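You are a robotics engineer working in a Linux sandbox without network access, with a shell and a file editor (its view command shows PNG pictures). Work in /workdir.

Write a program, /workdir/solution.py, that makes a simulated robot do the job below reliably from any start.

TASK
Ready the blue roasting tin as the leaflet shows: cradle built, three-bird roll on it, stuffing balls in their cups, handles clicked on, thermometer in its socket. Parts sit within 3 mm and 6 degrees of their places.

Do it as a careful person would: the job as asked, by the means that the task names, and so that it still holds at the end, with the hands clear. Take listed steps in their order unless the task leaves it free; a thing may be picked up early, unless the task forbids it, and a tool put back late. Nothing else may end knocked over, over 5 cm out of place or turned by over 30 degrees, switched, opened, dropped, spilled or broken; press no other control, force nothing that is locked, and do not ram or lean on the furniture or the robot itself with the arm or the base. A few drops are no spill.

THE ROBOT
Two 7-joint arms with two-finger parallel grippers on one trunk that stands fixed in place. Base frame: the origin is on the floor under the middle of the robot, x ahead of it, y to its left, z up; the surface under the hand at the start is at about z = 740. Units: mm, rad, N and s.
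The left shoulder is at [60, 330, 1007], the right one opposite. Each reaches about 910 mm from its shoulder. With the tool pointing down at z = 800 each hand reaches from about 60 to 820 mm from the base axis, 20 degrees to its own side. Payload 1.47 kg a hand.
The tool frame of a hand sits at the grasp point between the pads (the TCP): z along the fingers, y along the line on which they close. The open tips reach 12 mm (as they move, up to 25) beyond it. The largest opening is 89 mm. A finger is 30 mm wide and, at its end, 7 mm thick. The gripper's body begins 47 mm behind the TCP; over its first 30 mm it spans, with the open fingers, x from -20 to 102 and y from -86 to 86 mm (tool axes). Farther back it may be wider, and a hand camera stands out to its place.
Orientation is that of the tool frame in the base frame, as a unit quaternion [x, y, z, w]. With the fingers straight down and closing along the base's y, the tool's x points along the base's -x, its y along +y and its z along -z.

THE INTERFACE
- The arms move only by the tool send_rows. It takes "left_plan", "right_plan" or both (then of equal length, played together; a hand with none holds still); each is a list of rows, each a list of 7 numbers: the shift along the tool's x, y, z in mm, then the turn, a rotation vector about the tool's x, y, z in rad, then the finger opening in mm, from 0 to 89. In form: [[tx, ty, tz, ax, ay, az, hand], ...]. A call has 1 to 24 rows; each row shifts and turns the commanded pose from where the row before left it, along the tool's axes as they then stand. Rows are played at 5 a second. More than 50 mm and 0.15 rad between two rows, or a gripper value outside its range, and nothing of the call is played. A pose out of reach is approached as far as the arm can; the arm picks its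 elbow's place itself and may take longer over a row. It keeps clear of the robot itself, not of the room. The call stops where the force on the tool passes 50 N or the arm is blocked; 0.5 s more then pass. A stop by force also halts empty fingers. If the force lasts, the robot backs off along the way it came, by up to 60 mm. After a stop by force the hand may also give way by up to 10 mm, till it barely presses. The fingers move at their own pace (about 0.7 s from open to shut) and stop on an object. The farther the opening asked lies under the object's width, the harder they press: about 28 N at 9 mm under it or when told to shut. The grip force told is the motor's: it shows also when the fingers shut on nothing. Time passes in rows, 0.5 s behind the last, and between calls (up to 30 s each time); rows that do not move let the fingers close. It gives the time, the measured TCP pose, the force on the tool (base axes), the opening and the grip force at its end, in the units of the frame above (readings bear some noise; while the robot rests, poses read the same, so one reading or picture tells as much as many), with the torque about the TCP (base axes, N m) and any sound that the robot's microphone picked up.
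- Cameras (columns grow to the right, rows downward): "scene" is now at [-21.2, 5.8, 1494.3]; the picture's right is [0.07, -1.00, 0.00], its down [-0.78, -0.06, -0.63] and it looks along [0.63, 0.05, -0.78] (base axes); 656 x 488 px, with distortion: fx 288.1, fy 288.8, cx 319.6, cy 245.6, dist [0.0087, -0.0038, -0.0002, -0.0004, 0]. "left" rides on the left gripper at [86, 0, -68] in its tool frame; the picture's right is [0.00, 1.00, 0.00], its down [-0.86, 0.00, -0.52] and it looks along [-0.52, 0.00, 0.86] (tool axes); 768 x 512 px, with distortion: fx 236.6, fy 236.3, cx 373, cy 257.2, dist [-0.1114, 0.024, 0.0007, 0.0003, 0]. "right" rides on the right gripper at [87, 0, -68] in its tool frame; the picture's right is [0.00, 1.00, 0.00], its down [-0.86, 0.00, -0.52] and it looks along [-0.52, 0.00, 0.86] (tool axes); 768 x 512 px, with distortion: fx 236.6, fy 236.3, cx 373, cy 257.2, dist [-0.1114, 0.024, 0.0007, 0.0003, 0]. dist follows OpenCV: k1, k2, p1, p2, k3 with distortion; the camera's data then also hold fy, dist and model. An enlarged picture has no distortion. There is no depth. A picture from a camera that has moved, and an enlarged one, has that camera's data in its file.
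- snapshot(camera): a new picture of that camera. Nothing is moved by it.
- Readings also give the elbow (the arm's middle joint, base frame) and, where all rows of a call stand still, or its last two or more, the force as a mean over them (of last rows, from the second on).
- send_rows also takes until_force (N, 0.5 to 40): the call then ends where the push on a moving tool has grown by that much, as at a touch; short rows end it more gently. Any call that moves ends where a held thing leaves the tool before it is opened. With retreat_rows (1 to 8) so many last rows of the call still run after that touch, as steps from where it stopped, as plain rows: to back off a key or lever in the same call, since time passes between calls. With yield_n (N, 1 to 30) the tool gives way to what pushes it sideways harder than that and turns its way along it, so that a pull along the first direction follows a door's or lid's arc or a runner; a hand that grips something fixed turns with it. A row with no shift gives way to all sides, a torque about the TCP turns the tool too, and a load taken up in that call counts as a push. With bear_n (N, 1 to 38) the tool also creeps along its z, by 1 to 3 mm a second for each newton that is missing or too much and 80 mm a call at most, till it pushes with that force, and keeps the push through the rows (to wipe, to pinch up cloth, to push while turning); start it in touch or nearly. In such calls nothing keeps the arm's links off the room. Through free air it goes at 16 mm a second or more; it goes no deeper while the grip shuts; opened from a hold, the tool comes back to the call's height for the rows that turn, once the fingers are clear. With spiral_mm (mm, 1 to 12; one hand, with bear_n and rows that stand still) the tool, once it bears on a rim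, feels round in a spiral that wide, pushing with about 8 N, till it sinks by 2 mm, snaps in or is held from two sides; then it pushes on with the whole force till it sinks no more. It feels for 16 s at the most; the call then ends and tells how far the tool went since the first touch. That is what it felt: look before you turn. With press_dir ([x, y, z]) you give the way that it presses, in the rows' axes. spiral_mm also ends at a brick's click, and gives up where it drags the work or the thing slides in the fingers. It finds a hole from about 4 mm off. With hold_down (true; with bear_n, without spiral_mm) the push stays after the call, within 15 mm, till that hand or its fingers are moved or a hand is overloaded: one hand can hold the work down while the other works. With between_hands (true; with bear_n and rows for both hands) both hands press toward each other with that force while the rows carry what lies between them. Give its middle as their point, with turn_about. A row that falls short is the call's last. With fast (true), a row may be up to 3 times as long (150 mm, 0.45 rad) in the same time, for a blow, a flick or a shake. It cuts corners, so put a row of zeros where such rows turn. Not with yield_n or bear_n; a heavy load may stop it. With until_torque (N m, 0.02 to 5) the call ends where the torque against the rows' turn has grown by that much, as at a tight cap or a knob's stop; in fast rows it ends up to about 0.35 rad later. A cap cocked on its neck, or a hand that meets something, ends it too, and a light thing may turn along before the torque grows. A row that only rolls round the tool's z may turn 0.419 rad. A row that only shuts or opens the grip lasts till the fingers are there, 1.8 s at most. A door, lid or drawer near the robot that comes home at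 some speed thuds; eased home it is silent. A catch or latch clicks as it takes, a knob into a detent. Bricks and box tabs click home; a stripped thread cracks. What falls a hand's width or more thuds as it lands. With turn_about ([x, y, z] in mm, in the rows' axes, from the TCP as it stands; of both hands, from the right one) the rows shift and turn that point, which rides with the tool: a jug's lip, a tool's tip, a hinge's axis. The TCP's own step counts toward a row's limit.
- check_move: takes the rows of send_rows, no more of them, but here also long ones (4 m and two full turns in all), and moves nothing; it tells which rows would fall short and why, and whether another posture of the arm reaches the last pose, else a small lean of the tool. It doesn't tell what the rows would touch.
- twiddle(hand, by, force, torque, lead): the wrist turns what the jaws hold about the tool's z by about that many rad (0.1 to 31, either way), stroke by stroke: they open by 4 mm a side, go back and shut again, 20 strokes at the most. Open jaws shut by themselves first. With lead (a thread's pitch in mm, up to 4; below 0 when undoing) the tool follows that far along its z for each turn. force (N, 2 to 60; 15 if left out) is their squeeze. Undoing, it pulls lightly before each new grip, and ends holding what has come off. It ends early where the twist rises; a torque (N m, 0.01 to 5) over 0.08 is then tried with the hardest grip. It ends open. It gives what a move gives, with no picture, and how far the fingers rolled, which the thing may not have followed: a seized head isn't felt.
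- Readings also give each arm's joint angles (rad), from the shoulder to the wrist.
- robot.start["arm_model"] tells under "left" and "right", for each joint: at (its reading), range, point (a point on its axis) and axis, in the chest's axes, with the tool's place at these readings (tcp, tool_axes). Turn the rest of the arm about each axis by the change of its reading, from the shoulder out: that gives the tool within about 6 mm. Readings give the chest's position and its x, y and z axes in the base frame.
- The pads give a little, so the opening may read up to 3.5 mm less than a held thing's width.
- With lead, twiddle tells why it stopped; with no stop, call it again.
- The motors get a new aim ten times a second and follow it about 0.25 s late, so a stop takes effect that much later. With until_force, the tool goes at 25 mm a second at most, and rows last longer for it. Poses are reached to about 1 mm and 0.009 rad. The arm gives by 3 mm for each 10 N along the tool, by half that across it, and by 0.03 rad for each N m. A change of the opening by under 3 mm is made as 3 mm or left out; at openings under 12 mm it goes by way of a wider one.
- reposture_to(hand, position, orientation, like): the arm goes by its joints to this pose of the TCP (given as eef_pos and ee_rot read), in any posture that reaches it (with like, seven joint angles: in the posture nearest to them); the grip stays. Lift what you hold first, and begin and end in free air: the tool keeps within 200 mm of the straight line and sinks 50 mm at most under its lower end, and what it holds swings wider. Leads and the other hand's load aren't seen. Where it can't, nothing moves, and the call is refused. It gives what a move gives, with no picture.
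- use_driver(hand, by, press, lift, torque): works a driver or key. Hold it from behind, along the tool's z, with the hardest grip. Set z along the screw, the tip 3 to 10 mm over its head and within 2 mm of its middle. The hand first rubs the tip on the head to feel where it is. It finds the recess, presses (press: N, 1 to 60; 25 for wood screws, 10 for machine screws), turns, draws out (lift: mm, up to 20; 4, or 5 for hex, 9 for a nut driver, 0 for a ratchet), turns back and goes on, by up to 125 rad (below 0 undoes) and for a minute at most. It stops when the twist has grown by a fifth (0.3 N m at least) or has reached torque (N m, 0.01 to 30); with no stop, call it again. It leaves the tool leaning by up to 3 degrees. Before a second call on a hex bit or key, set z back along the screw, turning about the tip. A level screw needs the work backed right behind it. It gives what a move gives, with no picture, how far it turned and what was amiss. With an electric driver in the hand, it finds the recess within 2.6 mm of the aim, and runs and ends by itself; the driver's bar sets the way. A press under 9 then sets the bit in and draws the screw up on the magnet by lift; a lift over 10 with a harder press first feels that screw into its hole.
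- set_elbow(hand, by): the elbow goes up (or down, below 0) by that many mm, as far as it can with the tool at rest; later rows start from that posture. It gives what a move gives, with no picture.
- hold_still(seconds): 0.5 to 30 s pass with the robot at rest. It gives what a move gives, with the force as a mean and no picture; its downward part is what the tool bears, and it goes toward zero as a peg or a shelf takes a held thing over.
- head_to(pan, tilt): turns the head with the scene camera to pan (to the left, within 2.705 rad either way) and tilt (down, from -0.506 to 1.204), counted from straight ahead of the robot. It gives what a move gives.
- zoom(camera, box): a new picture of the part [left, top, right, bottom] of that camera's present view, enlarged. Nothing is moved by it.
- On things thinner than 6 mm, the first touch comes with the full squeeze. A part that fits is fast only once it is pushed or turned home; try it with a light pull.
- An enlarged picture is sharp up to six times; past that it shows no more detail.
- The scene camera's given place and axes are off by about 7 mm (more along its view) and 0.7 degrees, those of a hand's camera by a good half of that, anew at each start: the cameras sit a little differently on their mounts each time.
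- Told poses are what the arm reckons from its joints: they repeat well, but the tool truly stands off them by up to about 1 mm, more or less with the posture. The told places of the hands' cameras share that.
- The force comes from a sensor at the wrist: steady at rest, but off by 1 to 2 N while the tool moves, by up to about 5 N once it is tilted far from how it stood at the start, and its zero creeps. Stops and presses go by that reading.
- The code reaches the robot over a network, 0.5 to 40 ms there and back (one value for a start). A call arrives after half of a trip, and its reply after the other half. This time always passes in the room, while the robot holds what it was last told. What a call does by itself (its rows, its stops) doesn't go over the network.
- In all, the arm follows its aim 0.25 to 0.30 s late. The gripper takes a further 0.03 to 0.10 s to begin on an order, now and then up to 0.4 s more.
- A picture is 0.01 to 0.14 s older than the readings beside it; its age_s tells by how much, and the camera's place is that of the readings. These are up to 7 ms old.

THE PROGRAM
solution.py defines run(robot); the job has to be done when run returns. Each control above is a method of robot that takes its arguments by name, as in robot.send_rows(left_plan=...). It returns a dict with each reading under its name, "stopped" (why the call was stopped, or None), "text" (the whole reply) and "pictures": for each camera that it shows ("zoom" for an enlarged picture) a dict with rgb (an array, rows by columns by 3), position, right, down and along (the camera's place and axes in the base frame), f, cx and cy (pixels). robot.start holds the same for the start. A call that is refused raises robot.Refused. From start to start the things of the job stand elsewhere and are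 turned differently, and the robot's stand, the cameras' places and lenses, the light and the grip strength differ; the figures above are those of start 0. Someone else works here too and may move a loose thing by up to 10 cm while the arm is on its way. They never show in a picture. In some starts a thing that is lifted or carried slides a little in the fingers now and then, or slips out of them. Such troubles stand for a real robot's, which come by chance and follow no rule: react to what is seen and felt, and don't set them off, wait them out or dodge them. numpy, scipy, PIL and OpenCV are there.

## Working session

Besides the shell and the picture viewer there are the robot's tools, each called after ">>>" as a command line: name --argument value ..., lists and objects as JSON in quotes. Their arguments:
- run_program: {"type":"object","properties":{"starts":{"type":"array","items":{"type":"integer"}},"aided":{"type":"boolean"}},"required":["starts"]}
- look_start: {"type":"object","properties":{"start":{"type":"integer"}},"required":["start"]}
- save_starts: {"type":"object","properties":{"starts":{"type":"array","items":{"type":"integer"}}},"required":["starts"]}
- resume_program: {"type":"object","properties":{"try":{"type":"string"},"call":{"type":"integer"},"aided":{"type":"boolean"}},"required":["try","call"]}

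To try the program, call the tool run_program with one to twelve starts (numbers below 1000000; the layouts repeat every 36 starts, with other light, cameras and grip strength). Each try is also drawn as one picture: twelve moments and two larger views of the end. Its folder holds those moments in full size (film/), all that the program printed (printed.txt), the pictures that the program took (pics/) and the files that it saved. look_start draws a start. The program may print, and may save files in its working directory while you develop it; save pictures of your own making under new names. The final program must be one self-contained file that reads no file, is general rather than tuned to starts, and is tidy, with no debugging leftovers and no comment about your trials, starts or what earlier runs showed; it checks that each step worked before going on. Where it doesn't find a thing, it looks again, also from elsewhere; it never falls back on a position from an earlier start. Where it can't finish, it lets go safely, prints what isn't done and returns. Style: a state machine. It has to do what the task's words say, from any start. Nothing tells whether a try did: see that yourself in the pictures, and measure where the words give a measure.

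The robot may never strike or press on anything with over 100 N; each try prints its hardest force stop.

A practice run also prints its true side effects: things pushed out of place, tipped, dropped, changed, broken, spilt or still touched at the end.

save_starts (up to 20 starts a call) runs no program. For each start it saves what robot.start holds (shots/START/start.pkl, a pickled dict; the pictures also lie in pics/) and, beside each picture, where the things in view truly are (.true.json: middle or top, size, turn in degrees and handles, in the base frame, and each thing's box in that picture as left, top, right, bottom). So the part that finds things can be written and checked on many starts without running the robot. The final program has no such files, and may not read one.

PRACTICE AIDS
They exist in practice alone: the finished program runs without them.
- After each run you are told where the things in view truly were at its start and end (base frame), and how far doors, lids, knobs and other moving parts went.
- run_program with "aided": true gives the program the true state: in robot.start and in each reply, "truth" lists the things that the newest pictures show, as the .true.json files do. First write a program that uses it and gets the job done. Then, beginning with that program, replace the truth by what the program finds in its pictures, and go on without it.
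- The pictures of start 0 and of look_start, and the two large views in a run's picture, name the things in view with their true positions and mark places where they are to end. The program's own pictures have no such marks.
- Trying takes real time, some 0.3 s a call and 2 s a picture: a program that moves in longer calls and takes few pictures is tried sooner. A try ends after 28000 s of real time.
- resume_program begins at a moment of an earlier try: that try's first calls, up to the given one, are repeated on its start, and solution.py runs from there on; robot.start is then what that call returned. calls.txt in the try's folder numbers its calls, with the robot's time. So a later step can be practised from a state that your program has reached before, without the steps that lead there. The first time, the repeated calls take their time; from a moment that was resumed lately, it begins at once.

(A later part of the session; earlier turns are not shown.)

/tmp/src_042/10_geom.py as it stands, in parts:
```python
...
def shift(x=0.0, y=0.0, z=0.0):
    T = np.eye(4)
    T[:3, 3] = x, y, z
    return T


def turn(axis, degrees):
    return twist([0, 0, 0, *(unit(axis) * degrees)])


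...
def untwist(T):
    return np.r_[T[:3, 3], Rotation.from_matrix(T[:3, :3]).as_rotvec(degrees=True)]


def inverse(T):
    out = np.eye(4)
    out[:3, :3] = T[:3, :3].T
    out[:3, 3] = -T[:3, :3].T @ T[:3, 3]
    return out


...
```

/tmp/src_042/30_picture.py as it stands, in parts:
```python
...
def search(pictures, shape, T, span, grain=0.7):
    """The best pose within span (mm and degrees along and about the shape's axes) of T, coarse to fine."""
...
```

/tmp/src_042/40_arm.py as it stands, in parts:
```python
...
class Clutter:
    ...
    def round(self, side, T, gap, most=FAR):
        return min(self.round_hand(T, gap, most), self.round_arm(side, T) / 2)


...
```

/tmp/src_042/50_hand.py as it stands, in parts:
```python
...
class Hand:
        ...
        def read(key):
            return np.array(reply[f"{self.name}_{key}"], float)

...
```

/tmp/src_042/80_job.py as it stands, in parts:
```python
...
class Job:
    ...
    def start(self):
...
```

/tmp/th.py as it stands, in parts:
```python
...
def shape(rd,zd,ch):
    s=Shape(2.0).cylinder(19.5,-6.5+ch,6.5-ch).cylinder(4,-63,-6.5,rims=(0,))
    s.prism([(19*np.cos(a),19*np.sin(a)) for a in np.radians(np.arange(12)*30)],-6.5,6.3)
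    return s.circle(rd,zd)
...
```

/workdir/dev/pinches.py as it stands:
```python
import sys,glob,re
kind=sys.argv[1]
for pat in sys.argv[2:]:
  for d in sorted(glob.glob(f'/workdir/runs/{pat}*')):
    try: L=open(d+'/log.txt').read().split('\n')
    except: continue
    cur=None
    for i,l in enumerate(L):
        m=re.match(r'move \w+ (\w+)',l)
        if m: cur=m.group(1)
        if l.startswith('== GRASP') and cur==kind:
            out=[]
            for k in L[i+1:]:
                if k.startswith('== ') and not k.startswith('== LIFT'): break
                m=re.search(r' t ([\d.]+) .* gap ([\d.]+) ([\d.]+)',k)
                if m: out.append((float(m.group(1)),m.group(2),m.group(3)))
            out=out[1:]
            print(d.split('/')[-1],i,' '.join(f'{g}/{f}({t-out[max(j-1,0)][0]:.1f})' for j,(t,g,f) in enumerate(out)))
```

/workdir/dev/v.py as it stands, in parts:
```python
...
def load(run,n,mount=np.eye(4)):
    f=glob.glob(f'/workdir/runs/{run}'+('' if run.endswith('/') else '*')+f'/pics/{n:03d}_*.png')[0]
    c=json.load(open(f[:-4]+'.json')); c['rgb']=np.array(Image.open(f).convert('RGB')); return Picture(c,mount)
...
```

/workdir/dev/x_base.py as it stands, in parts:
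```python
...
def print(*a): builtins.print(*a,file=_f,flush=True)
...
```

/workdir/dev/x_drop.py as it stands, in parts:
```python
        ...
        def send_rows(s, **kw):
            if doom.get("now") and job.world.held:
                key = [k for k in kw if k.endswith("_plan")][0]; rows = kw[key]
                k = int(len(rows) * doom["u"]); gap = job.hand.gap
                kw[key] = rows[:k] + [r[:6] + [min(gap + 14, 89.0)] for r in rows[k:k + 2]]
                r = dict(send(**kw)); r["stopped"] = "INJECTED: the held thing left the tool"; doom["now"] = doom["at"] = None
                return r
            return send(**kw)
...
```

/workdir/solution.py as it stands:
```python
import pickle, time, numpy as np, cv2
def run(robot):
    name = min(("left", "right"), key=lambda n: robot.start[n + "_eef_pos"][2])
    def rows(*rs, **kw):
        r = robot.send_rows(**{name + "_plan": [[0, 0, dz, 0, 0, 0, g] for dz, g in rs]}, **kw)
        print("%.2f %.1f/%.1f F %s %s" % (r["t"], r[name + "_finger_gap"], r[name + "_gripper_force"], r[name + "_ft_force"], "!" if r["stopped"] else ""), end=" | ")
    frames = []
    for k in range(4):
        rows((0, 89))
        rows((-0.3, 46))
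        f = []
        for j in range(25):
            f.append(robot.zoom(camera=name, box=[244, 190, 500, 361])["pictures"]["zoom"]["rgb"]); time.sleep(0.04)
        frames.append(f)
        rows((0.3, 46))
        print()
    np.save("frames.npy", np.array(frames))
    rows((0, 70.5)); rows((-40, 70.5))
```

>>> resume_program --try "042_start14" --call 291

```text
start 14: the program ran to its end; ended at 530 s after 114 calls; force stops 0; side effects: roast roll broken; picture: runs/045_start14/film.png
truly, at the start (base frame, mm): blue roasting tin middle [615.0, 60.0, 758.0], turned -90.0 degrees; cradle frame middle [558.0, 309.0, 791.0], turned -89.0 degrees; cradle frame middle [559.0, 261.0, 791.0], turned -89.0 degrees; cradle rod middle [659.0, 336.0, 759.0], turned -89.0 degrees; cradle rod middle [691.0, 337.0, 759.0], turned -89.0 degrees; cradle rod middle [723.0, 337.0, 759.0], turned -89.0 degrees; cradle rod middle [755.0, 338.0, 759.0], turned -89.0 degrees; cradle rod middle [787.0, 338.0, 759.0], turned -89.0 degrees; three-bird roll middle [679.0, -240.0, 772.0], turned -90.0 degrees; stuffing ball middle [535.0, -143.0, 759.0], turned -129.0 degrees; stuffing ball middle [354.0, -267.0, 755.0], turned -70.0 degrees; stuffing ball middle [350.0, -40.0, 755.0], turned -55.0 degrees; stuffing ball middle [411.0, -117.0, 755.0], turned 7.0 degrees; stuffing ball middle [414.0, 102.0, 755.0], turned 24.0 degrees; stuffing ball middle [435.0, -254.0, 755.0], turned -151.0 degrees; stuffing ball middle [615.0, -326.0, 759.0], turned 88.0 degrees
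truly, at the end (base frame, mm): blue roasting tin middle [615.0, 60.0, 758.0], turned -90.0 degrees; cradle frame middle [615.0, -35.0, 787.0], turned -90.0 degrees; cradle frame middle [615.0, 155.0, 787.0], turned -90.0 degrees; cradle rod middle [615.0, 61.0, 770.0], turned 90.0 degrees; cradle rod middle [636.0, 60.0, 780.0], turned 90.0 degrees; cradle rod middle [594.0, 60.0, 780.0], turned 90.0 degrees; cradle rod middle [657.0, 61.0, 786.0], turned 90.0 degrees; cradle rod middle [574.0, 61.0, 786.0], turned 90.0 degrees; three-bird roll middle [680.0, -240.0, 772.0], turned -90.0 degrees; stuffing ball middle [535.0, -143.0, 759.0], turned -129.0 degrees; stuffing ball middle [354.0, -267.0, 755.0], turned -70.0 degrees; stuffing ball middle [350.0, -40.0, 755.0], turned -55.0 degrees; stuffing ball middle [411.0, -117.0, 755.0], turned 7.0 degrees; stuffing ball middle [414.0, 102.0, 755.0], turned 24.0 degrees; stuffing ball middle [435.0, -254.0, 755.0], turned -151.0 degrees; stuffing ball middle [615.0, -326.0, 759.0], turned 88.0 degrees
506.50 88.8/0.0 F [0.6, 0.5, 0.4]  | 507.70 47.7/5.6 F [0.6, 0.3, 2.3]  | 510.30 47.7/5.8 F [0.9, 0.4, 3.2]  | 
511.50 88.5/0.2 F [0.5, 0.6, 0.2]  | 513.40 47.1/6.0 F [-1.2, 0.3, 3.8]  | 516.00 47.1/6.3 F [-1.0, 0.3, 3.8]  | 
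517.20 88.8/0.0 F [0.4, 0.4, 0.1]  | 519.00 47.1/6.4 F [-0.3, 0.4, 2.7]  | 521.60 47.1/5.4 F [0.0, 0.4, 2.9]  | 
522.80 88.8/0.2 F [0.3, 0.5, 0.2]  | 524.30 47.7/0.1 F [0.6, 0.4, 0.4]  | 527.00 46.8/2.8 F [0.5, -0.1, 0.8] ! | 
528.10 70.8/0.0 F [0.6, 0.6, 0.1]  | 529.70 70.8/0.1 F [0.5, 0.8, 0.0]  |
```

```bash
cd /workdir && python3 - <<'E'
import numpy as np, cv2
F=np.load('runs/045_start14/frames.npy'); print(F.shape)
a=F[0,0]; h,w=a.shape[:2]
top=np.hstack([cv2.resize(x,(480,320)) for x in (F[0,0],F[3,0],F[3,24])])
row=int(h*0.62)
sl=np.hstack([cv2.resize(np.vstack([F[k,j,row-2:row+2,int(w*.2):int(w*.8)] for j in range(25)]),(360,400),interpolation=cv2.INTER_AREA) for k in range(4)])
cv2.imwrite('m1.png',np.vstack([top,sl])[:,:,::-1])
E
```

```text
(4, 25, 512, 768, 3)
```

View /workdir/m1.png

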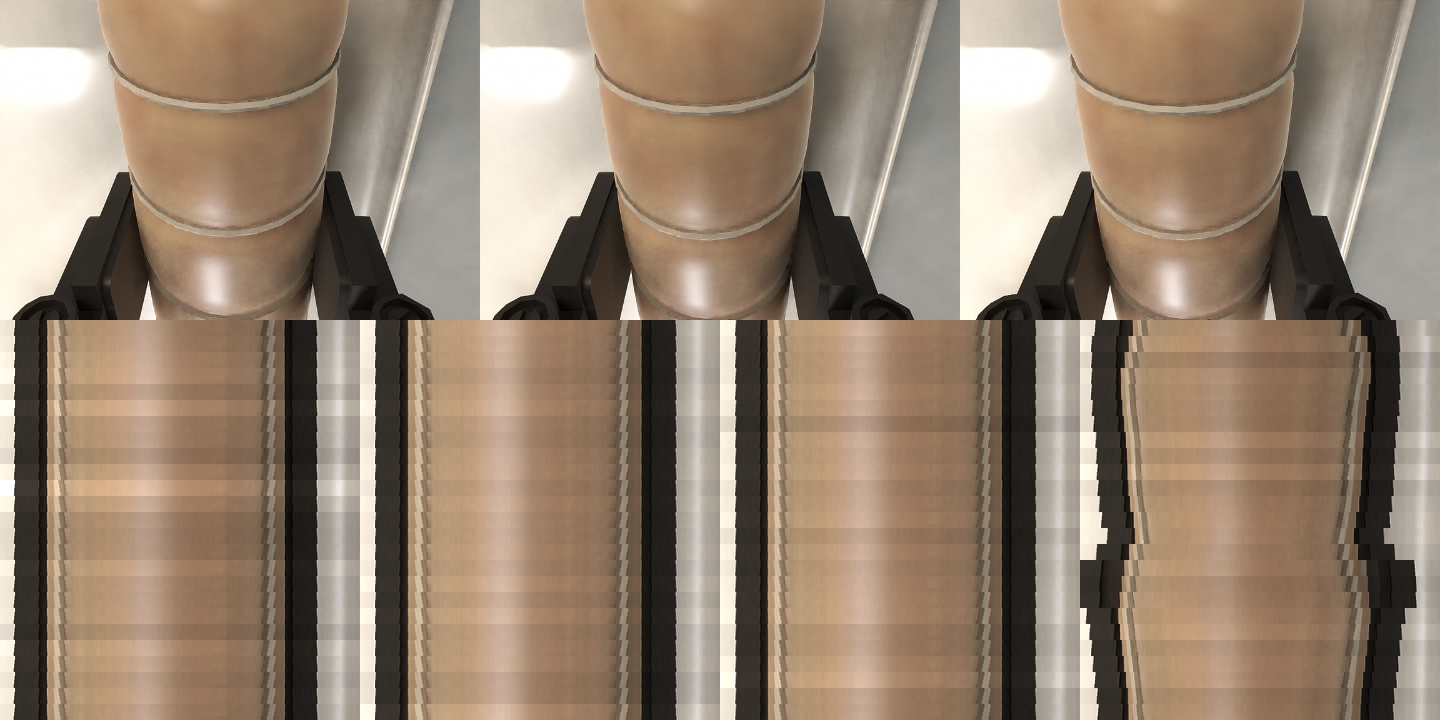

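```bash
cd /workdir && sed -n 1,82p src/10_geom.py | grep -n "^def \|^import\|^from" ; cat > dev/e_var.py <<'E'
import pickle
def run(robot):
    name = min(("left", "right"), key=lambda n: robot.start[n + "_eef_pos"][2])
    last = [robot.start]
    def pose():
        T = shift(*last[0][name + "_eef_pos"]); T[:3, :3] = Rotation.from_quat(last[0][name + "_ee_rot"]).as_matrix(); return T
    base = pose(); aim = [base]
    def send(rows, **kw):
        r = robot.send_rows(**{name + "_plan": rows}, **kw)
        rec = (round(r["t"] - last[0]["t"], 1), r[name + "_finger_gap"], r[name + "_gripper_force"], r[name + "_ft_force"], bool(r["stopped"]))
        last[0] = r
        if r["stopped"] or kw: aim[0] = pose()
        return rec
    def go(T, g, n=3):
        s = untwist(inverse(aim[0]) @ T) / n; aim[0] = T
        return send([[*s[:3].tolist(), *np.radians(s[3:]).tolist(), g]] * n)
    def about(T): return shift(0, 0, 14) @ T @ shift(0, 0, -14)
    V = {"base": np.eye(4), "dx13": shift(13), "dy+": shift(0, 1.2), "dy-": shift(0, -1.2), "deep": shift(0, 0, 8), "shallow": shift(0, 0, -4),
         "yaw4": turn(Z, 4), "pitch20": about(turn(Y, 20)), "roll11": about(turn(X, 11)), "roll-11": about(turn(X, -11)), "yield": np.eye(4)}
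    out = []
    for k in range(N):
        v = NAMES[k % len(NAMES)]
        go(base @ V[v], 72.0, 4)
        kw = dict(yield_n=1) if v == "yield" else {}
        x = [send([[0] * 6 + [G]], **kw), send([[0] * 6 + [G]] * 3, **kw)]
        send([[0] * 6 + [72.0]])
        out.append((v, x))
        pickle.dump(out, open("grip.pkl", "wb"))
    go(base @ shift(0, 0, -40), 72.0)
E
cat > dev/gv.py <<'E'
import pickle,glob,sys,numpy as np
for pat in sys.argv[1:]:
  for d in sorted(glob.glob(f'/workdir/runs/{pat}*')):
    g=pickle.load(open(d+'/grip.pkl','rb')); print('##',d.split('/')[-1],len(g))
    for v in dict.fromkeys(a for a,_ in g):
        print('%-8s'%v,' '.join(('X' if any(r[4] for r in x) else '')+'%.0f/%.0f'%(x[-1][1],x[-1][2]) for a,x in g if a==v)[:200])
E
(cat src/10_geom.py dev/e_var.py; echo 'N, G, NAMES = 132, 45.0, ["deep","dx13","pitch20","roll11","yaw4","roll-11","dy+","dy-","yield","shallow","base"]') > solution.py; head -20 solution.py
```

```text
1:import copy
2:import functools
3:import itertools
4:from collections import Counter
5:from contextlib import suppress
6:from dataclasses import dataclass
7:from enum import Enum, auto
9:import cv2
10:import numpy as np
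11:from scipy.optimize import least_squares
12:from scipy.spatial import cKDTree
13:from scipy.spatial.transform import Rotation
20:def unit(v):
25:def shift(x=0.0, y=0.0, z=0.0):
31:def turn(axis, degrees):
35:def twist(v):
42:def untwist(T):
46:def inverse(T):
53:def carry(T, points):
57:def flat(x, y, z, yaw):
61:def yaw_of(T):
65:def wrap(degrees, period=360.0):
69:def apart(A, B):
75:def axes_pose(origin, x, z):
import copy
import functools
import itertools
from collections import Counter
from contextlib import suppress
from dataclasses import dataclass
from enum import Enum, auto

import cv2
import numpy as np
from scipy.optimize import least_squares
from scipy.spatial import cKDTree
from scipy.spatial.transform import Rotation

# ---------------------------------------------------------------- rigid poses (4 x 4, mm)

X, Y, Z = np.eye(3)


def unit(v):
```

>>> resume_program --try "042_start14" --call 291

```text
start 14: the program ran to its end; ended at 1155 s after 529 calls; force stops 0; side effects: roast roll broken; picture: runs/046_start14/film.png
truly, at the start (base frame, mm): blue roasting tin middle [615.0, 60.0, 758.0], turned -90.0 degrees; cradle frame middle [558.0, 309.0, 791.0], turned -89.0 degrees; cradle frame middle [559.0, 261.0, 791.0], turned -89.0 degrees; cradle rod middle [659.0, 336.0, 759.0], turned -89.0 degrees; cradle rod middle [691.0, 337.0, 759.0], turned -89.0 degrees; cradle rod middle [723.0, 337.0, 759.0], turned -89.0 degrees; cradle rod middle [755.0, 338.0, 759.0], turned -89.0 degrees; cradle rod middle [787.0, 338.0, 759.0], turned -89.0 degrees; three-bird roll middle [679.0, -240.0, 772.0], turned -90.0 degrees; stuffing ball middle [535.0, -143.0, 759.0], turned -129.0 degrees; stuffing ball middle [354.0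, -267.0, 755.0], turned -70.0 degrees; stuffing ball middle [350.0, -40.0, 755.0], turned -55.0 degrees; stuffing ball middle [411.0, -117.0, 755.0], turned 7.0 degrees; stuffing ball middle [414.0, 102.0, 755.0], turned 24.0 degrees; stuffing ball middle [435.0, -254.0, 755.0], turned -151.0 degrees; stuffing ball middle [615.0, -326.0, 759.0], turned 88.0 degrees
truly, at the end (base frame, mm): blue roasting tin middle [615.0, 60.0, 758.0], turned -90.0 degrees; cradle frame middle [615.0, -35.0, 787.0], turned -90.0 degrees; cradle frame middle [615.0, 155.0, 787.0], turned -90.0 degrees; cradle rod middle [615.0, 61.0, 770.0], turned 90.0 degrees; cradle rod middle [636.0, 60.0, 780.0], turned 90.0 degrees; cradle rod middle [594.0, 60.0, 780.0], turned 90.0 degrees; cradle rod middle [657.0, 61.0, 786.0], turned 90.0 degrees; cradle rod middle [574.0, 61.0, 786.0], turned 90.0 degrees; three-bird roll middle [680.0, -242.0, 772.0], turned -90.0 degrees; stuffing ball middle [535.0, -143.0, 759.0], turned -129.0 degrees; stuffing ball middle [354.0, -267.0, 755.0], turned -70.0 degrees; stuffing ball middle [350.0, -40.0, 755.0], turned -55.0 degrees; stuffing ball middle [411.0, -117.0, 755.0], turned 7.0 degrees; stuffing ball middle [414.0, 102.0, 755.0], turned 24.0 degrees; stuffing ball middle [435.0, -254.0, 755.0], turned -151.0 degrees; stuffing ball middle [615.0, -326.0, 759.0], turned 88.0 degrees
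```

```bash
cd /workdir && python3 dev/gv.py 046
```

```text
## 046_start14 132
deep     46/5 46/3 46/3 46/3 46/2 46/2 44/2 46/3 46/2 46/3 46/3 44/3
dx13     X46/4 46/3 46/2 46/2 46/3 X46/2 44/3 46/3 44/4 45/2 46/2 46/3
pitch20  X47/5 46/3 46/3 43/3 46/2 X47/5 45/2 44/3 46/3 44/2 43/3 46/3
roll11   X45/8 X47/4 46/3 X48/6 46/2 X44/3 44/5 43/4 46/2 46/3 X46/2 46/2
yaw4     46/3 44/4 46/4 X46/0 X46/5 46/4 44/4 X46/4 46/4 46/4 46/3 46/4
roll-11  46/3 46/4 X45/3 46/4 X45/4 46/3 44/3 44/4 X46/9 45/3 X47/3 45/3
dy+      43/4 X46/2 46/2 46/2 44/3 44/3 X47/6 46/3 43/3 46/2 46/2 46/2
dy-      X46/3 46/4 46/3 46/4 44/3 46/3 44/3 46/3 44/4 44/3 46/3 46/3
yield    46/3 46/3 46/3 44/3 46/2 44/3 46/3 46/2 45/3 44/3 46/3 46/2
shallow  46/3 46/3 46/3 46/3 46/3 46/3 46/2 46/3 46/3 46/2 46/2 46/3
base     46/2 46/2 46/2 46/2 46/3 46/2 46/3 46/3 46/3 46/2 45/2 46/2
```

```bash
cd /workdir && python3 - <<'E'
import pickle
g=pickle.load(open('runs/044_start14/grip.pkl','rb'))
for k,(v,x) in enumerate(g[:64]):
    if v=='T': print(k,v,' '.join('%.1f/%.1f,%.1f(%.1f)%s'%(r[1],r[2],r[3],r[0],'!'*r[5]) for r in x))
g=pickle.load(open('runs/046_start14/grip.pkl','rb'))
for k,(v,x) in enumerate(g[:24]):
    print(k,v,' '.join('%.1f/%.1f,%s(%.1f)%s'%(r[1],r[2],r[3],r[0],'!'*r[4]) for r in x))
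for d,ks in(('032_start0',range(0,5)),('032_start3',range(66,71))):
    g=pickle.load(open(f'runs/{d}/grip.pkl','rb'))
    for k in ks: print(d,k,g[k][0],' '.join('%s/%s'%(r[1],r[2]) for r in g[k][1]))
E
grep -n "def run" -A26 runs/032_start0/solution.py | tail -14 | cut -c1-220
```

```text
3 T 44.7/4.0,1.0(1.4) 44.7/3.3,1.0(0.8) 44.7/3.5,1.0(0.7) 44.7/3.7,-3.7(1.2) 44.7/3.4,-3.9(0.7) 44.7/3.1,-3.9(0.8) 70.5/0.0,0.2(1.6)
7 T 45.3/5.3,3.3(2.0) 44.7/5.4,3.4(0.7) 44.7/5.2,3.3(0.8) 44.4/3.2,-3.9(1.5)! 44.4/2.9,-3.9(0.7) 44.4/3.2,-3.9(0.8) 69.9/0.0,0.2(1.6)
11 T 44.7/3.6,1.2(1.4) 44.7/3.0,0.9(0.8) 44.7/3.6,1.1(0.7) 44.7/3.5,-4.1(1.0) 44.7/3.4,-4.0(1.0)! 44.7/3.2,-3.9(0.8) 70.8/0.0,0.2(1.3)
15 T 44.4/4.6,2.7(1.2) 44.4/4.2,3.0(0.7) 44.4/4.7,2.9(0.8) 44.1/3.3,-4.0(1.0) 44.1/3.2,-3.9(0.8) 44.1/3.1,-3.9(0.7) 69.9/0.1,0.4(1.6)
19 T 46.8/2.5,-0.4(1.7)! 46.8/2.4,0.2(0.8) 46.8/2.3,0.3(0.8) 46.8/2.7,-4.6(1.0) 46.8/2.4,-2.8(0.7) 46.5/1.1,-2.3(0.8) 70.5/0.1,0.2(1.4)
23 T 46.8/2.9,0.6(1.2) 46.5/2.6,0.6(0.8) 46.8/3.0,0.6(0.8) 46.8/3.5,-3.8(1.4)! 46.5/1.9,-2.5(0.7) 46.5/2.2,-2.2(0.8) 69.9/0.1,0.0(1.6)
27 T 45.3/3.5,0.9(1.2) 44.7/3.7,1.0(0.8) 44.7/3.2,1.0(0.8) 44.7/2.8,-4.9(0.9) 44.7/2.6,-4.0(1.0)! 44.7/2.4,-3.9(0.8) 70.8/0.0,0.2(1.6)
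31 T 44.7/4.9,1.4(0.9) 44.7/2.8,1.1(0.8) 44.7/3.7,1.4(0.8) 44.4/2.6,-4.4(1.0) 44.4/3.0,-4.3(0.7) 44.4/3.0,-4.3(0.8) 70.5/0.0,0.1(1.6)
35 T 45.3/2.6,1.0(1.2) 44.7/2.8,1.0(0.8) 44.7/2.6,1.1(0.7) 45.3/2.4,-3.9(1.2) 45.3/2.9,-4.1(0.7) 45.3/3.3,-4.1(1.3)! 70.8/0.0,0.0(1.6)
39 T 46.5/3.1,0.8(1.2) 46.8/2.6,0.9(0.7) 46.5/2.9,0.9(0.8) 46.8/3.1,-4.2(1.0) 46.5/1.9,-0.9(1.0)! 46.5/2.6,0.3(0.8) 69.9/0.0,0.0(1.3)
43 T 47.1/7.5,0.1(1.8)! 47.1/6.4,0.1(1.0)! 46.8/6.1,0.6(1.1)! 45.9/3.1,-5.0(1.1) 45.9/3.0,-2.0(1.0)! 45.6/2.3,-1.4(0.8) 69.9/0.1,0.2(1.4)
47 T 44.7/4.7,0.9(1.2) 44.7/3.4,1.0(0.7) 44.7/3.2,1.1(0.8) 44.7/2.8,-4.0(1.0) 44.4/3.1,-4.0(1.0)! 44.7/3.8,-4.0(0.8) 70.5/0.1,0.1(1.3)
51 T 44.7/3.7,1.2(1.1) 44.7/3.0,1.2(0.8) 44.7/2.8,1.2(0.8) 44.4/3.4,-4.3(1.0) 44.7/3.7,-3.9(0.7) 44.7/3.5,-4.0(1.0)! 70.5/0.0,0.3(1.6)
55 T 44.4/3.8,1.4(1.2) 44.4/3.3,1.2(0.8) 44.4/3.9,1.4(0.7) 44.1/3.5,-4.1(1.2) 44.1/3.1,-4.1(0.7) 44.1/2.9,-4.1(0.8) 69.9/0.0,0.2(1.6)
59 T 44.1/4.0,1.5(1.2) 44.1/4.2,1.4(0.8) 44.1/4.0,1.5(0.7) 44.1/3.9,-4.3(1.0) 44.1/2.8,-4.1(0.8) 44.1/3.5,-4.0(0.8) 70.8/0.0,0.0(1.3)
63 T 44.4/3.4,0.9(1.1) 44.4/3.4,0.9(0.8) 44.4/3.5,1.0(0.8) 44.4/2.9,-4.1(0.9) 44.4/3.9,-4.1(0.8) 44.4/3.0,-4.1(0.8) 69.9/0.2,0.1(1.8)
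0 deep 46.5/5.7,[0.1, 0.2, 2.6](2.0) 46.5/5.3,[0.3, 0.4, 2.7](1.1)
1 dx13 45.3/8.7,[-0.4, 0.1, 3.2](0.9) 46.5/4.5,[1.1, 0.4, 0.3](0.9)!
2 pitch20 46.8/4.6,[0.7, 0.5, 0.0](2.0)! 47.1/4.9,[0.2, 0.6, -0.1](0.9)!
3 roll11 42.0/18.3,[-0.2, 0.5, 2.5](1.2) 44.7/7.8,[-0.3, 0.8, 0.1](0.9)!
4 yaw4 45.6/3.0,[0.9, 0.7, 1.1](1.2) 45.9/3.4,[1.2, 0.7, 1.1](1.1)
5 roll-11 45.9/3.9,[0.3, 0.3, 1.0](1.4) 45.9/3.2,[0.2, 0.3, 0.7](1.1)
6 dy+ 43.2/4.5,[0.9, 2.3, 1.0](1.2) 43.2/3.8,[0.7, 3.0, 1.5](1.1)
7 dy- 45.9/7.1,[0.7, 0.3, 0.1](1.7)! 45.6/2.7,[0.6, 0.5, 0.0](1.0)!
8 yield 45.6/3.1,[0.6, 0.5, 0.7](1.1) 45.6/3.0,[0.8, 0.5, 0.7](1.2)
9 shallow 45.9/3.2,[0.3, 0.4, 1.2](1.1) 45.9/3.3,[0.7, 0.5, 1.0](1.2)
10 base 45.9/2.9,[1.0, 0.6, 1.0](1.1) 45.6/2.5,[0.7, 0.7, 0.4](1.2)
11 deep 45.6/2.7,[0.1, 0.4, 1.2](1.2) 45.6/2.8,[0.4, 0.6, 0.8](1.2)
12 dx13 45.6/2.8,[0.8, 0.4, 0.7](1.2) 45.9/3.1,[1.1, 0.4, 0.6](1.2)
13 pitch20 45.9/3.5,[0.4, 0.4, 0.6](1.2) 45.9/3.2,[0.9, 0.2, 0.6](1.2)
14 roll11 45.9/6.5,[0.8, 0.9, 0.1](1.8)! 47.1/4.3,[-0.6, 0.8, 0.2](1.0)!
15 yaw4 44.1/4.2,[0.6, 0.4, 0.9](1.1) 44.1/4.3,[0.6, 0.4, 0.5](1.2)
16 roll-11 46.5/3.9,[-0.6, 0.3, 1.9](1.4) 46.5/4.3,[-0.7, 1.9, 2.3](2.0)
17 dy+ 45.9/2.9,[1.6, 0.7, -1.3](2.0)! 45.6/2.5,[0.6, 0.7, 0.3](1.2)
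18 dy- 45.9/3.0,[1.0, 0.3, 1.7](1.2) 45.6/3.5,[1.7, 0.4, 1.6](1.1)
19 yield 45.6/2.3,[0.4, 0.6, 0.7](1.0) 45.6/2.8,[0.6, 0.7, 0.5](1.1)
20 shallow 45.6/2.4,[0.5, 0.6, 0.7](1.1) 45.6/2.9,[0.8, 0.7, 0.5](1.2)
21 base 45.6/2.1,[0.8, 0.6, 0.7](1.1) 45.6/2.3,[1.0, 0.6, 0.5](1.2)
22 deep 45.6/2.8,[0.5, 0.9, 0.8](1.2) 45.6/2.7,[0.7, 0.8, 0.6](1.2)
23 dx13 45.6/2.6,[0.5, 0.7, 0.9](1.2) 45.6/2.4,[0.8, 0.7, 0.5](1.2)
032_start0 0 A 69.9/0.0 48.1/5.6 48.1/5.1 48.1/4.9
032_start0 1 B 70.8/0.1 58.8/0.1 48.1/4.7 48.1/4.6 48.1/4.5
032_start0 2 C 70.8/0.1 58.8/0.1 53.5/12.4 48.7/15.8 50.4/3.0 48.1/4.4 48.1/4.4
032_start0 3 A 69.9/0.2 48.1/5.1 48.1/4.8 48.1/5.1
032_start0 4 B 70.8/0.1 58.0/0.2 47.7/5.6 47.7/4.7 47.7/5.3
032_start3 66 A 70.7/0.0 48.4/4.3 48.4/4.3 48.4/4.5
032_start3 67 B 70.5/0.0 58.5/0.1 48.1/4.5 48.1/4.9 48.1/4.6
032_start3 68 C 70.7/0.1 58.8/0.1 54.3/8.9 51.2/2.5 50.4/3.2 48.1/4.3 48.1/4.5
032_start3 69 A 70.7/0.0 48.4/5.0 48.4/4.1 48.4/4.3
032_start3 70 B 70.5/0.0 58.5/0.1 48.1/5.0 48.1/4.6 48.1/4.6
2373-    for step in world.steps[:4]:
2374-        for place in step: place.part = Thing(place.kind, world.tin.pose @ place.pose)
2375-    job.move = plan_step(world, job.hands, [t for t in world.loose if t.kind is ROLL], world.due())
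2376-    job.aim(); job.approach()
2377-    hand, out = job.hand, []
2378-    def rows(*gs, **kw):
2379-        r = robot.send_rows(**{hand.name + "_plan": [[0, 0, 0, 0, 0, 0, g] for g in gs]}, **kw)
2380-        return (r['t'], r[hand.name + '_finger_gap'], r[hand.name + '_gripper_force'])
2381-    for k in range(50):
2382-        out.append(('A', [rows(70.5), rows(46.5), rows(46.5), rows(46.5)]))
2383-        out.append(('B', [rows(70.5), rows(58.5), rows(55.5, 52.5, 49.5, 46.5), rows(46.5), rows(46.5)]))
2384-        out.append(('C', [rows(70.5), rows(58.5), rows(55.5), rows(52.5), rows(49.5), rows(46.5), rows(46.5)]))
2385-        pickle.dump(out, open('grip.pkl', 'wb'))
2386-    rows(70.5)
```

```bash
cd /workdir && python3 dev/pinches.py roll 027 030 040 042 | awk '{print $1,$3,$4,$5}' | sed 's/_start/_/' | column -c 200; python3 - <<'E'
import pickle,numpy as np
for d in ('032_start0','032_start3','033_start17','033_start39','036_start5','036_start7','035_start7','033_start5','033_start7'):
    g=pickle.load(open(f'/workdir/runs/{d}/grip.pkl','rb'))
    if d[:3]=='032': g=[a for a in g if a[0]=='A']
    if d[:3]=='035': dur=[x[2][0]-x[1][0] for _,x in g]
    else: dur=[x[1][0]-x[0][0] for _,x in g]
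    print(d,' '.join('%.1f'%v for v in dur[:32]))
E
```

```text
032_start0 1.2 1.2 1.1 1.2 0.9 1.5 1.0 1.0 1.2 0.9 1.8 1.0 1.0 1.0 0.9 1.0 1.0 1.9 1.1 0.9 1.0 1.1 1.0 1.2 1.3 1.0 1.0 1.0 1.1 1.8 1.2 1.2
032_start3 1.2 0.9 1.2 0.9 1.0 0.9 0.9 0.9 1.0 1.2 0.9 1.0 1.0 0.9 1.2 0.9 0.9 1.2 0.9 1.0 1.0 0.9 1.1 1.1 0.9 1.0 0.9 1.2 0.9 1.0 0.9 0.9
033_start17 1.1 1.1 1.1 0.9 1.1 1.1 0.9 0.9 0.9 1.1 1.1 1.1 1.1 0.9 1.1 1.1 1.1 1.1 0.9 1.1 1.1 1.1 1.1 0.9 1.1 1.1 0.9 0.9 0.9 0.9 1.3 0.9
033_start39 1.1 1.1 0.9 1.0 1.1 1.1 1.2 0.9 0.9 1.1 1.1 1.5 1.1 0.9 1.2 1.1 0.9 0.9 0.9 0.9 1.1 0.9 1.1 0.9 0.9 1.2 0.9 0.9 1.0 0.9 1.1 1.1
036_start5 1.9 1.7 1.7 1.6 1.7 1.7 1.5 1.7 1.5 1.7 1.9 1.0 1.7 1.6 1.6 0.9 1.7 1.6 1.7 1.7 1.6 1.6 1.2 1.5 1.6 1.6 2.1 1.5 1.7 1.5 1.7 0.9
036_start7 1.6 1.7 1.5 2.1 1.6 1.9 1.5 1.1 1.8 1.9 1.5 2.1 1.9 2.0 1.0 1.5 2.2 1.9 1.5 1.6 1.8 2.0 1.9 1.5 1.9 0.9 1.0 1.6 1.9 1.5 0.9 0.9
035_start7 1.3 1.3 1.3 2.1 0.7 0.7 1.4 0.7 0.8 1.3 0.8 1.3 0.8 0.9 0.8 0.7 1.8 1.4 1.4 0.7 0.7 0.7 0.7 0.7 1.3 1.3 0.8 1.4 0.8 0.7 1.3 0.7
033_start5 1.7 1.6 1.5 1.6 0.9 1.6 1.9 0.9 1.0 1.2 1.1 1.1 1.2 1.2 0.9 1.1 2.1 1.3 1.0 1.4 1.2 1.9 1.2 1.8 0.9 1.2 1.6 0.9 1.0 1.2 1.5 1.1
033_start7 1.9 1.8 1.2 1.7 0.9 1.7 1.2 1.2 1.2 1.3 1.2 1.4 1.6 1.1 0.9 1.4 1.9 1.6 1.5 1.0 1.4 2.1 1.0 1.4 1.2 1.8 1.1 1.6 1.2 0.9 1.7 1.9bash: column: command not found
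```

```bash
cd /workdir && cat > dev/e_two.py <<'E'
import pickle
def run(robot):
    name = min(("left", "right"), key=lambda n: robot.start[n + "_eef_pos"][2])
    last = [robot.start]
    def send(g, n=1):
        r = robot.send_rows(**{name + "_plan": [[0] * 6 + [g]] * n})
        rec = (round(r["t"] - last[0]["t"], 1), r[name + "_finger_gap"], r[name + "_gripper_force"], bool(r["stopped"]), g)
        last[0] = r
        return rec
    out = []
    for k in range(N):
        x = [send(A1) for _ in range(3)]
        steady = all(not r[3] and abs(r[1] - A1 - r[2] / 2.8) < 0.8 and r[2] > 1.2 for r in x[1:]) and abs(x[1][1] - x[2][1]) < 0.5
        if steady: x += [send(A2) for _ in range(3)]
        send(70.5)
        out.append(x)
        pickle.dump(out, open("grip.pkl", "wb"))
    robot.send_rows(**{name + "_plan": [[0, 0, -40, 0, 0, 0, 70.5]]})
E
cat > dev/g2.py <<'E'
import pickle,glob,sys
d=sorted(glob.glob(f'/workdir/runs/{sys.argv[1]}*'))[0]
g=pickle.load(open(d+'/grip.pkl','rb'))
for k,x in list(enumerate(g))[int(sys.argv[2]):int(sys.argv[3])]: print(k,' '.join('%.1f/%.1f%s%s'%(r[1],r[2],'(%.1f)'%r[0] if r[0]>1.05 else '','!'*r[3]) for r in x))
E
(cat dev/e_two.py; echo 'N, A1, A2 = 30, 50.0, 46.0') > solution.py
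```

```text
(no output)
```

>>> resume_program --try "042_start14" --call 291

```text
start 14: the program ran to its end; ended at 673 s after 178 calls; force stops 0; side effects: roast roll broken; picture: runs/047_start14/film.png
truly, at the start (base frame, mm): blue roasting tin middle [615.0, 60.0, 758.0], turned -90.0 degrees; cradle frame middle [558.0, 309.0, 791.0], turned -89.0 degrees; cradle frame middle [559.0, 261.0, 791.0], turned -89.0 degrees; cradle rod middle [659.0, 336.0, 759.0], turned -89.0 degrees; cradle rod middle [691.0, 337.0, 759.0], turned -89.0 degrees; cradle rod middle [723.0, 337.0, 759.0], turned -89.0 degrees; cradle rod middle [755.0, 338.0, 759.0], turned -89.0 degrees; cradle rod middle [787.0, 338.0, 759.0], turned -89.0 degrees; three-bird roll middle [679.0, -240.0, 772.0], turned -90.0 degrees; stuffing ball middle [535.0, -143.0, 759.0], turned -129.0 degrees; stuffing ball middle [354.0, -267.0, 755.0], turned -70.0 degrees; stuffing ball middle [350.0, -40.0, 755.0], turned -55.0 degrees; stuffing ball middle [411.0, -117.0, 755.0], turned 7.0 degrees; stuffing ball middle [414.0, 102.0, 755.0], turned 24.0 degrees; stuffing ball middle [435.0, -254.0, 755.0], turned -151.0 degrees; stuffing ball middle [615.0, -326.0, 759.0], turned 88.0 degrees
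truly, at the end (base frame, mm): blue roasting tin middle [615.0, 60.0, 758.0], turned -90.0 degrees; cradle frame middle [615.0, -35.0, 787.0], turned -90.0 degrees; cradle frame middle [615.0, 155.0, 787.0], turned -90.0 degrees; cradle rod middle [615.0, 61.0, 770.0], turned 90.0 degrees; cradle rod middle [636.0, 60.0, 780.0], turned 90.0 degrees; cradle rod middle [594.0, 60.0, 780.0], turned 90.0 degrees; cradle rod middle [657.0, 61.0, 786.0], turned 90.0 degrees; cradle rod middle [574.0, 61.0, 786.0], turned 90.0 degrees; three-bird roll middle [680.0, -240.0, 772.0], turned -90.0 degrees; stuffing ball middle [535.0, -143.0, 759.0], turned -129.0 degrees; stuffing ball middle [354.0, -267.0, 755.0], turned -70.0 degrees; stuffing ball middle [350.0, -40.0, 755.0], turned -55.0 degrees; stuffing ball middle [411.0, -117.0, 755.0], turned 7.0 degrees; stuffing ball middle [414.0, 102.0, 755.0], turned 24.0 degrees; stuffing ball middle [435.0, -254.0, 755.0], turned -151.0 degrees; stuffing ball middle [615.0, -326.0, 759.0], turned 88.0 degrees
```

```bash
cd /workdir && python3 dev/g2.py 047 0 30
```

```text
0 51.6/4.9(1.8)! 50.7/3.0(1.2)! 50.7/2.6(1.6)
1 50.7/2.7(1.1) 50.7/2.6 50.7/2.7 49.2/2.7(1.3)! 49.5/6.6(1.2)! 49.5/2.1(1.1)!
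2 49.5/2.4(1.1) 49.5/1.8 49.5/2.5
3 49.5/2.4 49.5/2.3 49.5/2.6
4 49.5/2.5 49.2/2.2 49.2/2.2
5 50.4/0.6(1.7)! 50.1/0.0(1.4) 50.7/2.3(1.3)
6 50.7/2.4 50.7/2.2 50.7/2.4 48.3/10.3(1.3)! 45.6/3.0 45.6/3.0
7 50.4/2.3 50.4/2.0 50.4/2.2 44.7/3.8 44.7/3.5 44.7/3.6
8 50.4/1.9 50.4/1.9 50.4/2.0 47.1/4.8(1.3)! 47.7/5.1! 45.6/3.0
9 50.1/0.0(1.6)! 50.7/2.1 50.7/1.6 44.4/3.9 44.4/3.4 44.4/3.7
10 50.1/0.6(1.6)! 50.4/2.0 50.4/2.6 44.1/4.4 44.1/4.0 44.1/4.3
11 45.6/15.1 50.1/0.5! 50.7/2.0
12 50.4/1.8 50.4/1.6 50.4/2.0 49.2/2.7(1.4)! 46.8/2.4(1.3)! 46.8/2.6
13 50.4/2.1 50.4/1.9 50.4/2.4 44.7/3.7 44.7/3.9 44.7/3.7
14 50.4/2.2 50.7/1.6 50.4/1.4 44.1/4.1 44.1/3.7 44.1/4.0
15 50.1/0.4(1.5)! 50.7/1.5 50.7/1.3 43.2/18.7(1.7)! 49.5/1.8! 44.7/2.7
16 49.2/2.8 49.2/2.5 49.2/2.5
17 49.2/2.5(1.2) 49.2/2.0 49.2/2.1
18 50.1/0.7(1.5)! 50.4/0.8 50.4/1.3
19 45.9/16.2 50.1/0.4! 50.7/1.4
20 50.4/1.9 50.4/1.6 50.4/1.7 44.7/3.1 44.7/3.9 44.7/4.1
21 50.7/2.2(1.2) 50.7/2.1 50.7/1.9 44.1/3.8 44.1/4.1 44.1/4.0
22 47.1/0.1(1.1) 50.4/0.9! 50.4/1.5
23 50.4/1.7(1.2) 50.4/2.3 50.4/2.1 44.4/3.9 44.7/3.7 44.7/3.5
24 50.4/2.1 50.4/2.5 50.4/2.6 44.7/3.4 44.7/4.0 44.7/4.0
25 50.4/1.8(1.4) 50.4/1.5 50.4/1.9 44.7/3.5 44.7/3.3 44.7/3.4
26 50.4/2.1 50.4/2.2 50.4/2.0 44.7/3.3 44.7/3.0 44.7/3.0
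27 50.4/1.9 50.4/2.3 50.4/2.0 44.7/4.0 44.7/4.4 44.7/4.0
28 50.4/1.4 50.4/2.3 50.4/2.8 45.9/3.6(1.5) 45.9/2.9 45.9/2.7
29 50.1/0.6(1.5)! 50.4/2.3 50.4/1.8 45.6/2.7(1.5) 45.6/2.8 45.6/3.6
```

```bash
cd /workdir && python3 - <<'E'
import glob,re,numpy as np
for d in sorted(glob.glob('runs/030_*')+glob.glob('runs/040_*')+glob.glob('runs/042_*')+glob.glob('runs/027_*'),key=lambda d:(int(d.split('start')[1]),d)):
    try: L=open(d+'/log.txt').read().split('\n')
    except: continue
    cur=None; res=[]; strong={'l':[],'r':[]}; ball={'l':[],'r':[]}; prev=None; st=''
    for l in L:
        m=re.match(r'move \w+ (\w+)',l)
        if m: cur=m.group(1)
        if l.startswith('== '): st=l[3:]
        m=re.search(r'([lr]) t ([\d.]+) .* gap ([\d.]+) ([\d.]+)',l)
        if m:
            h,t,g,f=m.group(1),*map(float,m.groups()[1:])
            if cur in('rod','frame','handle') and f>15 and g>2: strong[h].append(f)
            if st=='GRASP' and prev and prev[1]-g>5:
                if cur=='roll': res.append('%s %.1f/%.1f(%.1f)'%(h,g,f,t-prev[0]))
                if cur=='ball': ball[h].append(t-prev[0])
            prev=(t,g)
    print(d[5:].replace('start',''),' '.join(res),'| shut',*['%s %.1f'%(h,np.median(v)) for h,v in strong.items() if v],'| ball',*['%s %.2f'%(h,np.mean(v)) for h,v in ball.items() if v])
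E
```

```text
027_0 r 47.7/5.1(1.2) | shut l 27.6 r 24.2 | ball l 0.93 r 1.00
040_0 r 47.2/5.1(1.1) | shut l 27.6 | ball l 0.93 r 0.92
027_1 l 48.8/5.4(1.5) | shut l 25.5 | ball l 0.98 r 0.90
040_1 l 47.6/7.0(1.2) | shut l 25.6 | ball l 0.96 r 1.00
027_2 r 47.6/5.1(1.1) | shut l 27.5 | ball l 0.90 r 1.05
040_2 r 46.8/6.0(1.7) | shut l 27.6 | ball l 0.90 r 1.07
030_3 l 48.4/6.0(0.9) | shut l 27.6 | ball l 0.96 r 0.90
042_3 l 47.6/6.6(0.9) | shut l 27.6 | ball l 1.04 r 0.93
030_4 r 48.0/4.6(1.2) | shut l 24.6 | ball l 0.90 r 0.95
042_4 r 47.2/6.0(1.2) | shut l 24.6 | ball l 1.00 r 1.10
027_5 r 48.0/5.3(0.9) | shut l 25.6 | ball l 0.90 r 1.04
040_5 r 47.2/7.1(1.2) | shut l 25.6 | ball l 1.00 r 1.05
027_6 r 48.0/5.2(1.0) | shut l 27.4 | ball l 1.12 r 1.00
042_6 r 47.2/6.2(1.2) r 47.2/6.2(1.0) | shut l 27.6 | ball l 1.26 r 1.00
030_7 l 47.2/7.0(1.0) l 42.8/14.1(1.4) l 42.4/0.0(2.2) | shut l 22.7 | ball
040_7 l 47.2/7.3(1.5) l 46.4/6.9(1.7) | shut l 22.8 | ball l 1.16 r 1.20
027_8 r 48.1/5.6(1.0) | shut l 27.4 | ball l 1.00 r 1.17
030_8 r 48.1/5.6(0.9) | shut l 27.3 | ball l 1.00 r 1.17
042_8 r 47.1/5.5(1.2) | shut l 27.5 | ball l 1.00 r 1.18
027_9 r 48.1/4.9(1.2) | shut l 23.5 | ball l 0.95 r 0.95
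030_9 r 48.1/5.6(1.2) | shut l 23.5 | ball l 0.90 r 0.93
040_9 r 47.3/5.4(1.2) | shut l 23.7 | ball l 0.90 r 0.93
030_10 r 48.0/6.2(0.9) | shut l 27.4 | ball l 0.93 r 1.00
042_10 r 47.2/6.1(0.9) | shut l 27.5 | ball l 0.97 r 0.94
027_11 r 48.1/5.5(0.9) | shut l 26.5 | ball l 1.15 r 0.97
040_11 r 47.1/5.5(1.2) | shut l 26.5 | ball l 1.18 r 1.03
027_12 r 48.0/5.1(1.1) | shut l 27.6 | ball l 0.93 r 0.97
030_12 r 48.0/4.9(0.9) | shut l 27.5 | ball l 0.90 r 1.03
040_12 r 47.2/5.7(1.0) | shut l 27.5 | ball l 0.90 r 1.00
030_13 r 48.0/4.7(1.0) | shut l 27.5 | ball l 0.93 r 1.13
042_13 r 46.8/6.6(1.6) | shut l 27.5 | ball l 0.95 r 1.10
030_14 r 47.7/5.2(1.2) | shut l 27.5 | ball l 1.13 r 1.28
042_14 r 45.9/2.8(2.2) r 45.3/8.8(0.9) | shut l 27.7 | ball
027_15 r 48.1/4.9(1.1) | shut l 23.6 | ball l 0.90 r 0.95
030_15 r 48.1/5.0(1.2) | shut l 23.7 | ball l 1.00 r 1.03
042_15 r 47.7/6.3(1.2) | shut l 23.6 | ball l 0.95 r 0.93
027_16 l 48.4/6.0(1.0) l 47.7/5.4(1.6) | shut l 27.6 | ball l 0.98 r 1.00
040_16 l 47.1/7.1(1.6) | shut l 27.4 | ball l 1.28 r 1.25
027_17 l 48.5/6.2(0.9) | shut l 27.6 | ball l 0.93 r 1.07
040_17 l 47.5/6.8(1.2) | shut l 27.6 | ball l 0.98 r 0.92
```

```bash
cd /workdir && cat > dev/e_one.py <<'E'
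import pickle
def run(robot):
    name = min(("left", "right"), key=lambda n: robot.start[n + "_eef_pos"][2])
    last = [robot.start]
    def send(rows, **kw):
        r = robot.send_rows(**{name + "_plan": rows}, **kw)
        rec = (round(r["t"] - last[0]["t"], 1), r[name + "_finger_gap"], r[name + "_gripper_force"], bool(r["stopped"]))
        last[0] = r
        return rec
    def grip(g, n=1): return send([[0] * 6 + [g]] * n)
    def move(v, g, n=3): return send([[*(np.array(v) / n).tolist(), g]] * n)
    out = []
    for k in range(N):
        x = trial(grip, move, send)
        out.append(x)
        pickle.dump(out, open("grip.pkl", "wb"))
        if any(r[3] for r in x): break
    robot.send_rows(**{name + "_plan": [[0, 0, -40, 0, 0, 0, 70.5]]})
import numpy as np
E
(cat dev/e_one.py; cat <<'E'
N = 14
def trial(grip, move, send):
    x = [grip(43.7), grip(43.7)]
    grip(70.5)
    return x
E
) > solution.py
```

```text
(no output)
```

>>> resume_program --try "042_start14" --call 291

```text
start 14: the program ran to its end; ended at 511 s after 4 calls; force stops 0; side effects: roast roll broken; picture: runs/048_start14/film.png
truly, at the start (base frame, mm): blue roasting tin middle [615.0, 60.0, 758.0], turned -90.0 degrees; cradle frame middle [558.0, 309.0, 791.0], turned -89.0 degrees; cradle frame middle [559.0, 261.0, 791.0], turned -89.0 degrees; cradle rod middle [659.0, 336.0, 759.0], turned -89.0 degrees; cradle rod middle [691.0, 337.0, 759.0], turned -89.0 degrees; cradle rod middle [723.0, 337.0, 759.0], turned -89.0 degrees; cradle rod middle [755.0, 338.0, 759.0], turned -89.0 degrees; cradle rod middle [787.0, 338.0, 759.0], turned -89.0 degrees; three-bird roll middle [679.0, -240.0, 772.0], turned -90.0 degrees; stuffing ball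 middle [535.0, -143.0, 759.0], turned -129.0 degrees; stuffing ball middle [354.0, -267.0, 755.0], turned -70.0 degrees; stuffing ball middle [350.0, -40.0, 755.0], turned -55.0 degrees; stuffing ball middle [411.0, -117.0, 755.0], turned 7.0 degrees; stuffing ball middle [414.0, 102.0, 755.0], turned 24.0 degrees; stuffing ball middle [435.0, -254.0, 755.0], turned -151.0 degrees; stuffing ball middle [615.0, -326.0, 759.0], turned 88.0 degrees
truly, at the end (base frame, mm): blue roasting tin middle [615.0, 60.0, 758.0], turned -90.0 degrees; cradle frame middle [615.0, -35.0, 787.0], turned -90.0 degrees; cradle frame middle [615.0, 155.0, 787.0], turned -90.0 degrees; cradle rod middle [615.0, 61.0, 770.0], turned 90.0 degrees; cradle rod middle [636.0, 60.0, 780.0], turned 90.0 degrees; cradle rod middle [594.0, 60.0, 780.0], turned 90.0 degrees; cradle rod middle [657.0, 61.0, 786.0], turned 90.0 degrees; cradle rod middle [574.0, 61.0, 786.0], turned 90.0 degrees; three-bird roll middle [679.0, -240.0, 772.0], turned -90.0 degrees; stuffing ball middle [535.0, -143.0, 759.0], turned -129.0 degrees; stuffing ball middle [354.0, -267.0, 755.0], turned -70.0 degrees; stuffing ball middle [350.0, -40.0, 755.0], turned -55.0 degrees; stuffing ball middle [411.0, -117.0, 755.0], turned 7.0 degrees; stuffing ball middle [414.0, 102.0, 755.0], turned 24.0 degrees; stuffing ball middle [435.0, -254.0, 755.0], turned -151.0 degrees; stuffing ball middle [615.0, -326.0, 759.0], turned 88.0 degrees
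```

```bash
cd /workdir && python3 dev/g2.py 048 0 30
```

```text
0 46.5/8.7(2.1)! 47.1/1.5(1.2)!
```

```bash
cd /workdir && cat > dev/e_film.py <<'E'
import pickle, time, numpy as np, cv2
def run(robot):
    name = min(("left", "right"), key=lambda n: robot.start[n + "_eef_pos"][2])
    def rows(*rs, **kw):
        r = robot.send_rows(**{name + "_plan": [[dx, 0, 0, 0, 0, 0, g] for dx, g in rs]}, **kw)
        print("%.2f %.1f/%.1f%s" % (r["t"], r[name + "_finger_gap"], r[name + "_gripper_force"], "!" if r["stopped"] else ""), end=" | ")
    frames, ages = [], []
    for k in range(6):
        rows((-3, 89))
        rows((3, 46))
        f, a = [], []
        for j in range(36):
            z = robot.zoom(camera=name, box=[244, 190, 500, 361])["pictures"]["zoom"]
            f.append(z["rgb"][280:360]); a.append(z.get("age_s", 0)); time.sleep(0.015)
        frames.append(f); ages.append(a)
        rows((0, 46))
        print()
    np.save("frames.npy", np.array(frames)); np.save("ages.npy", np.array(ages))
    rows((0, 70.5))
E
cp dev/e_film.py solution.py
```

```text
(no output)
```

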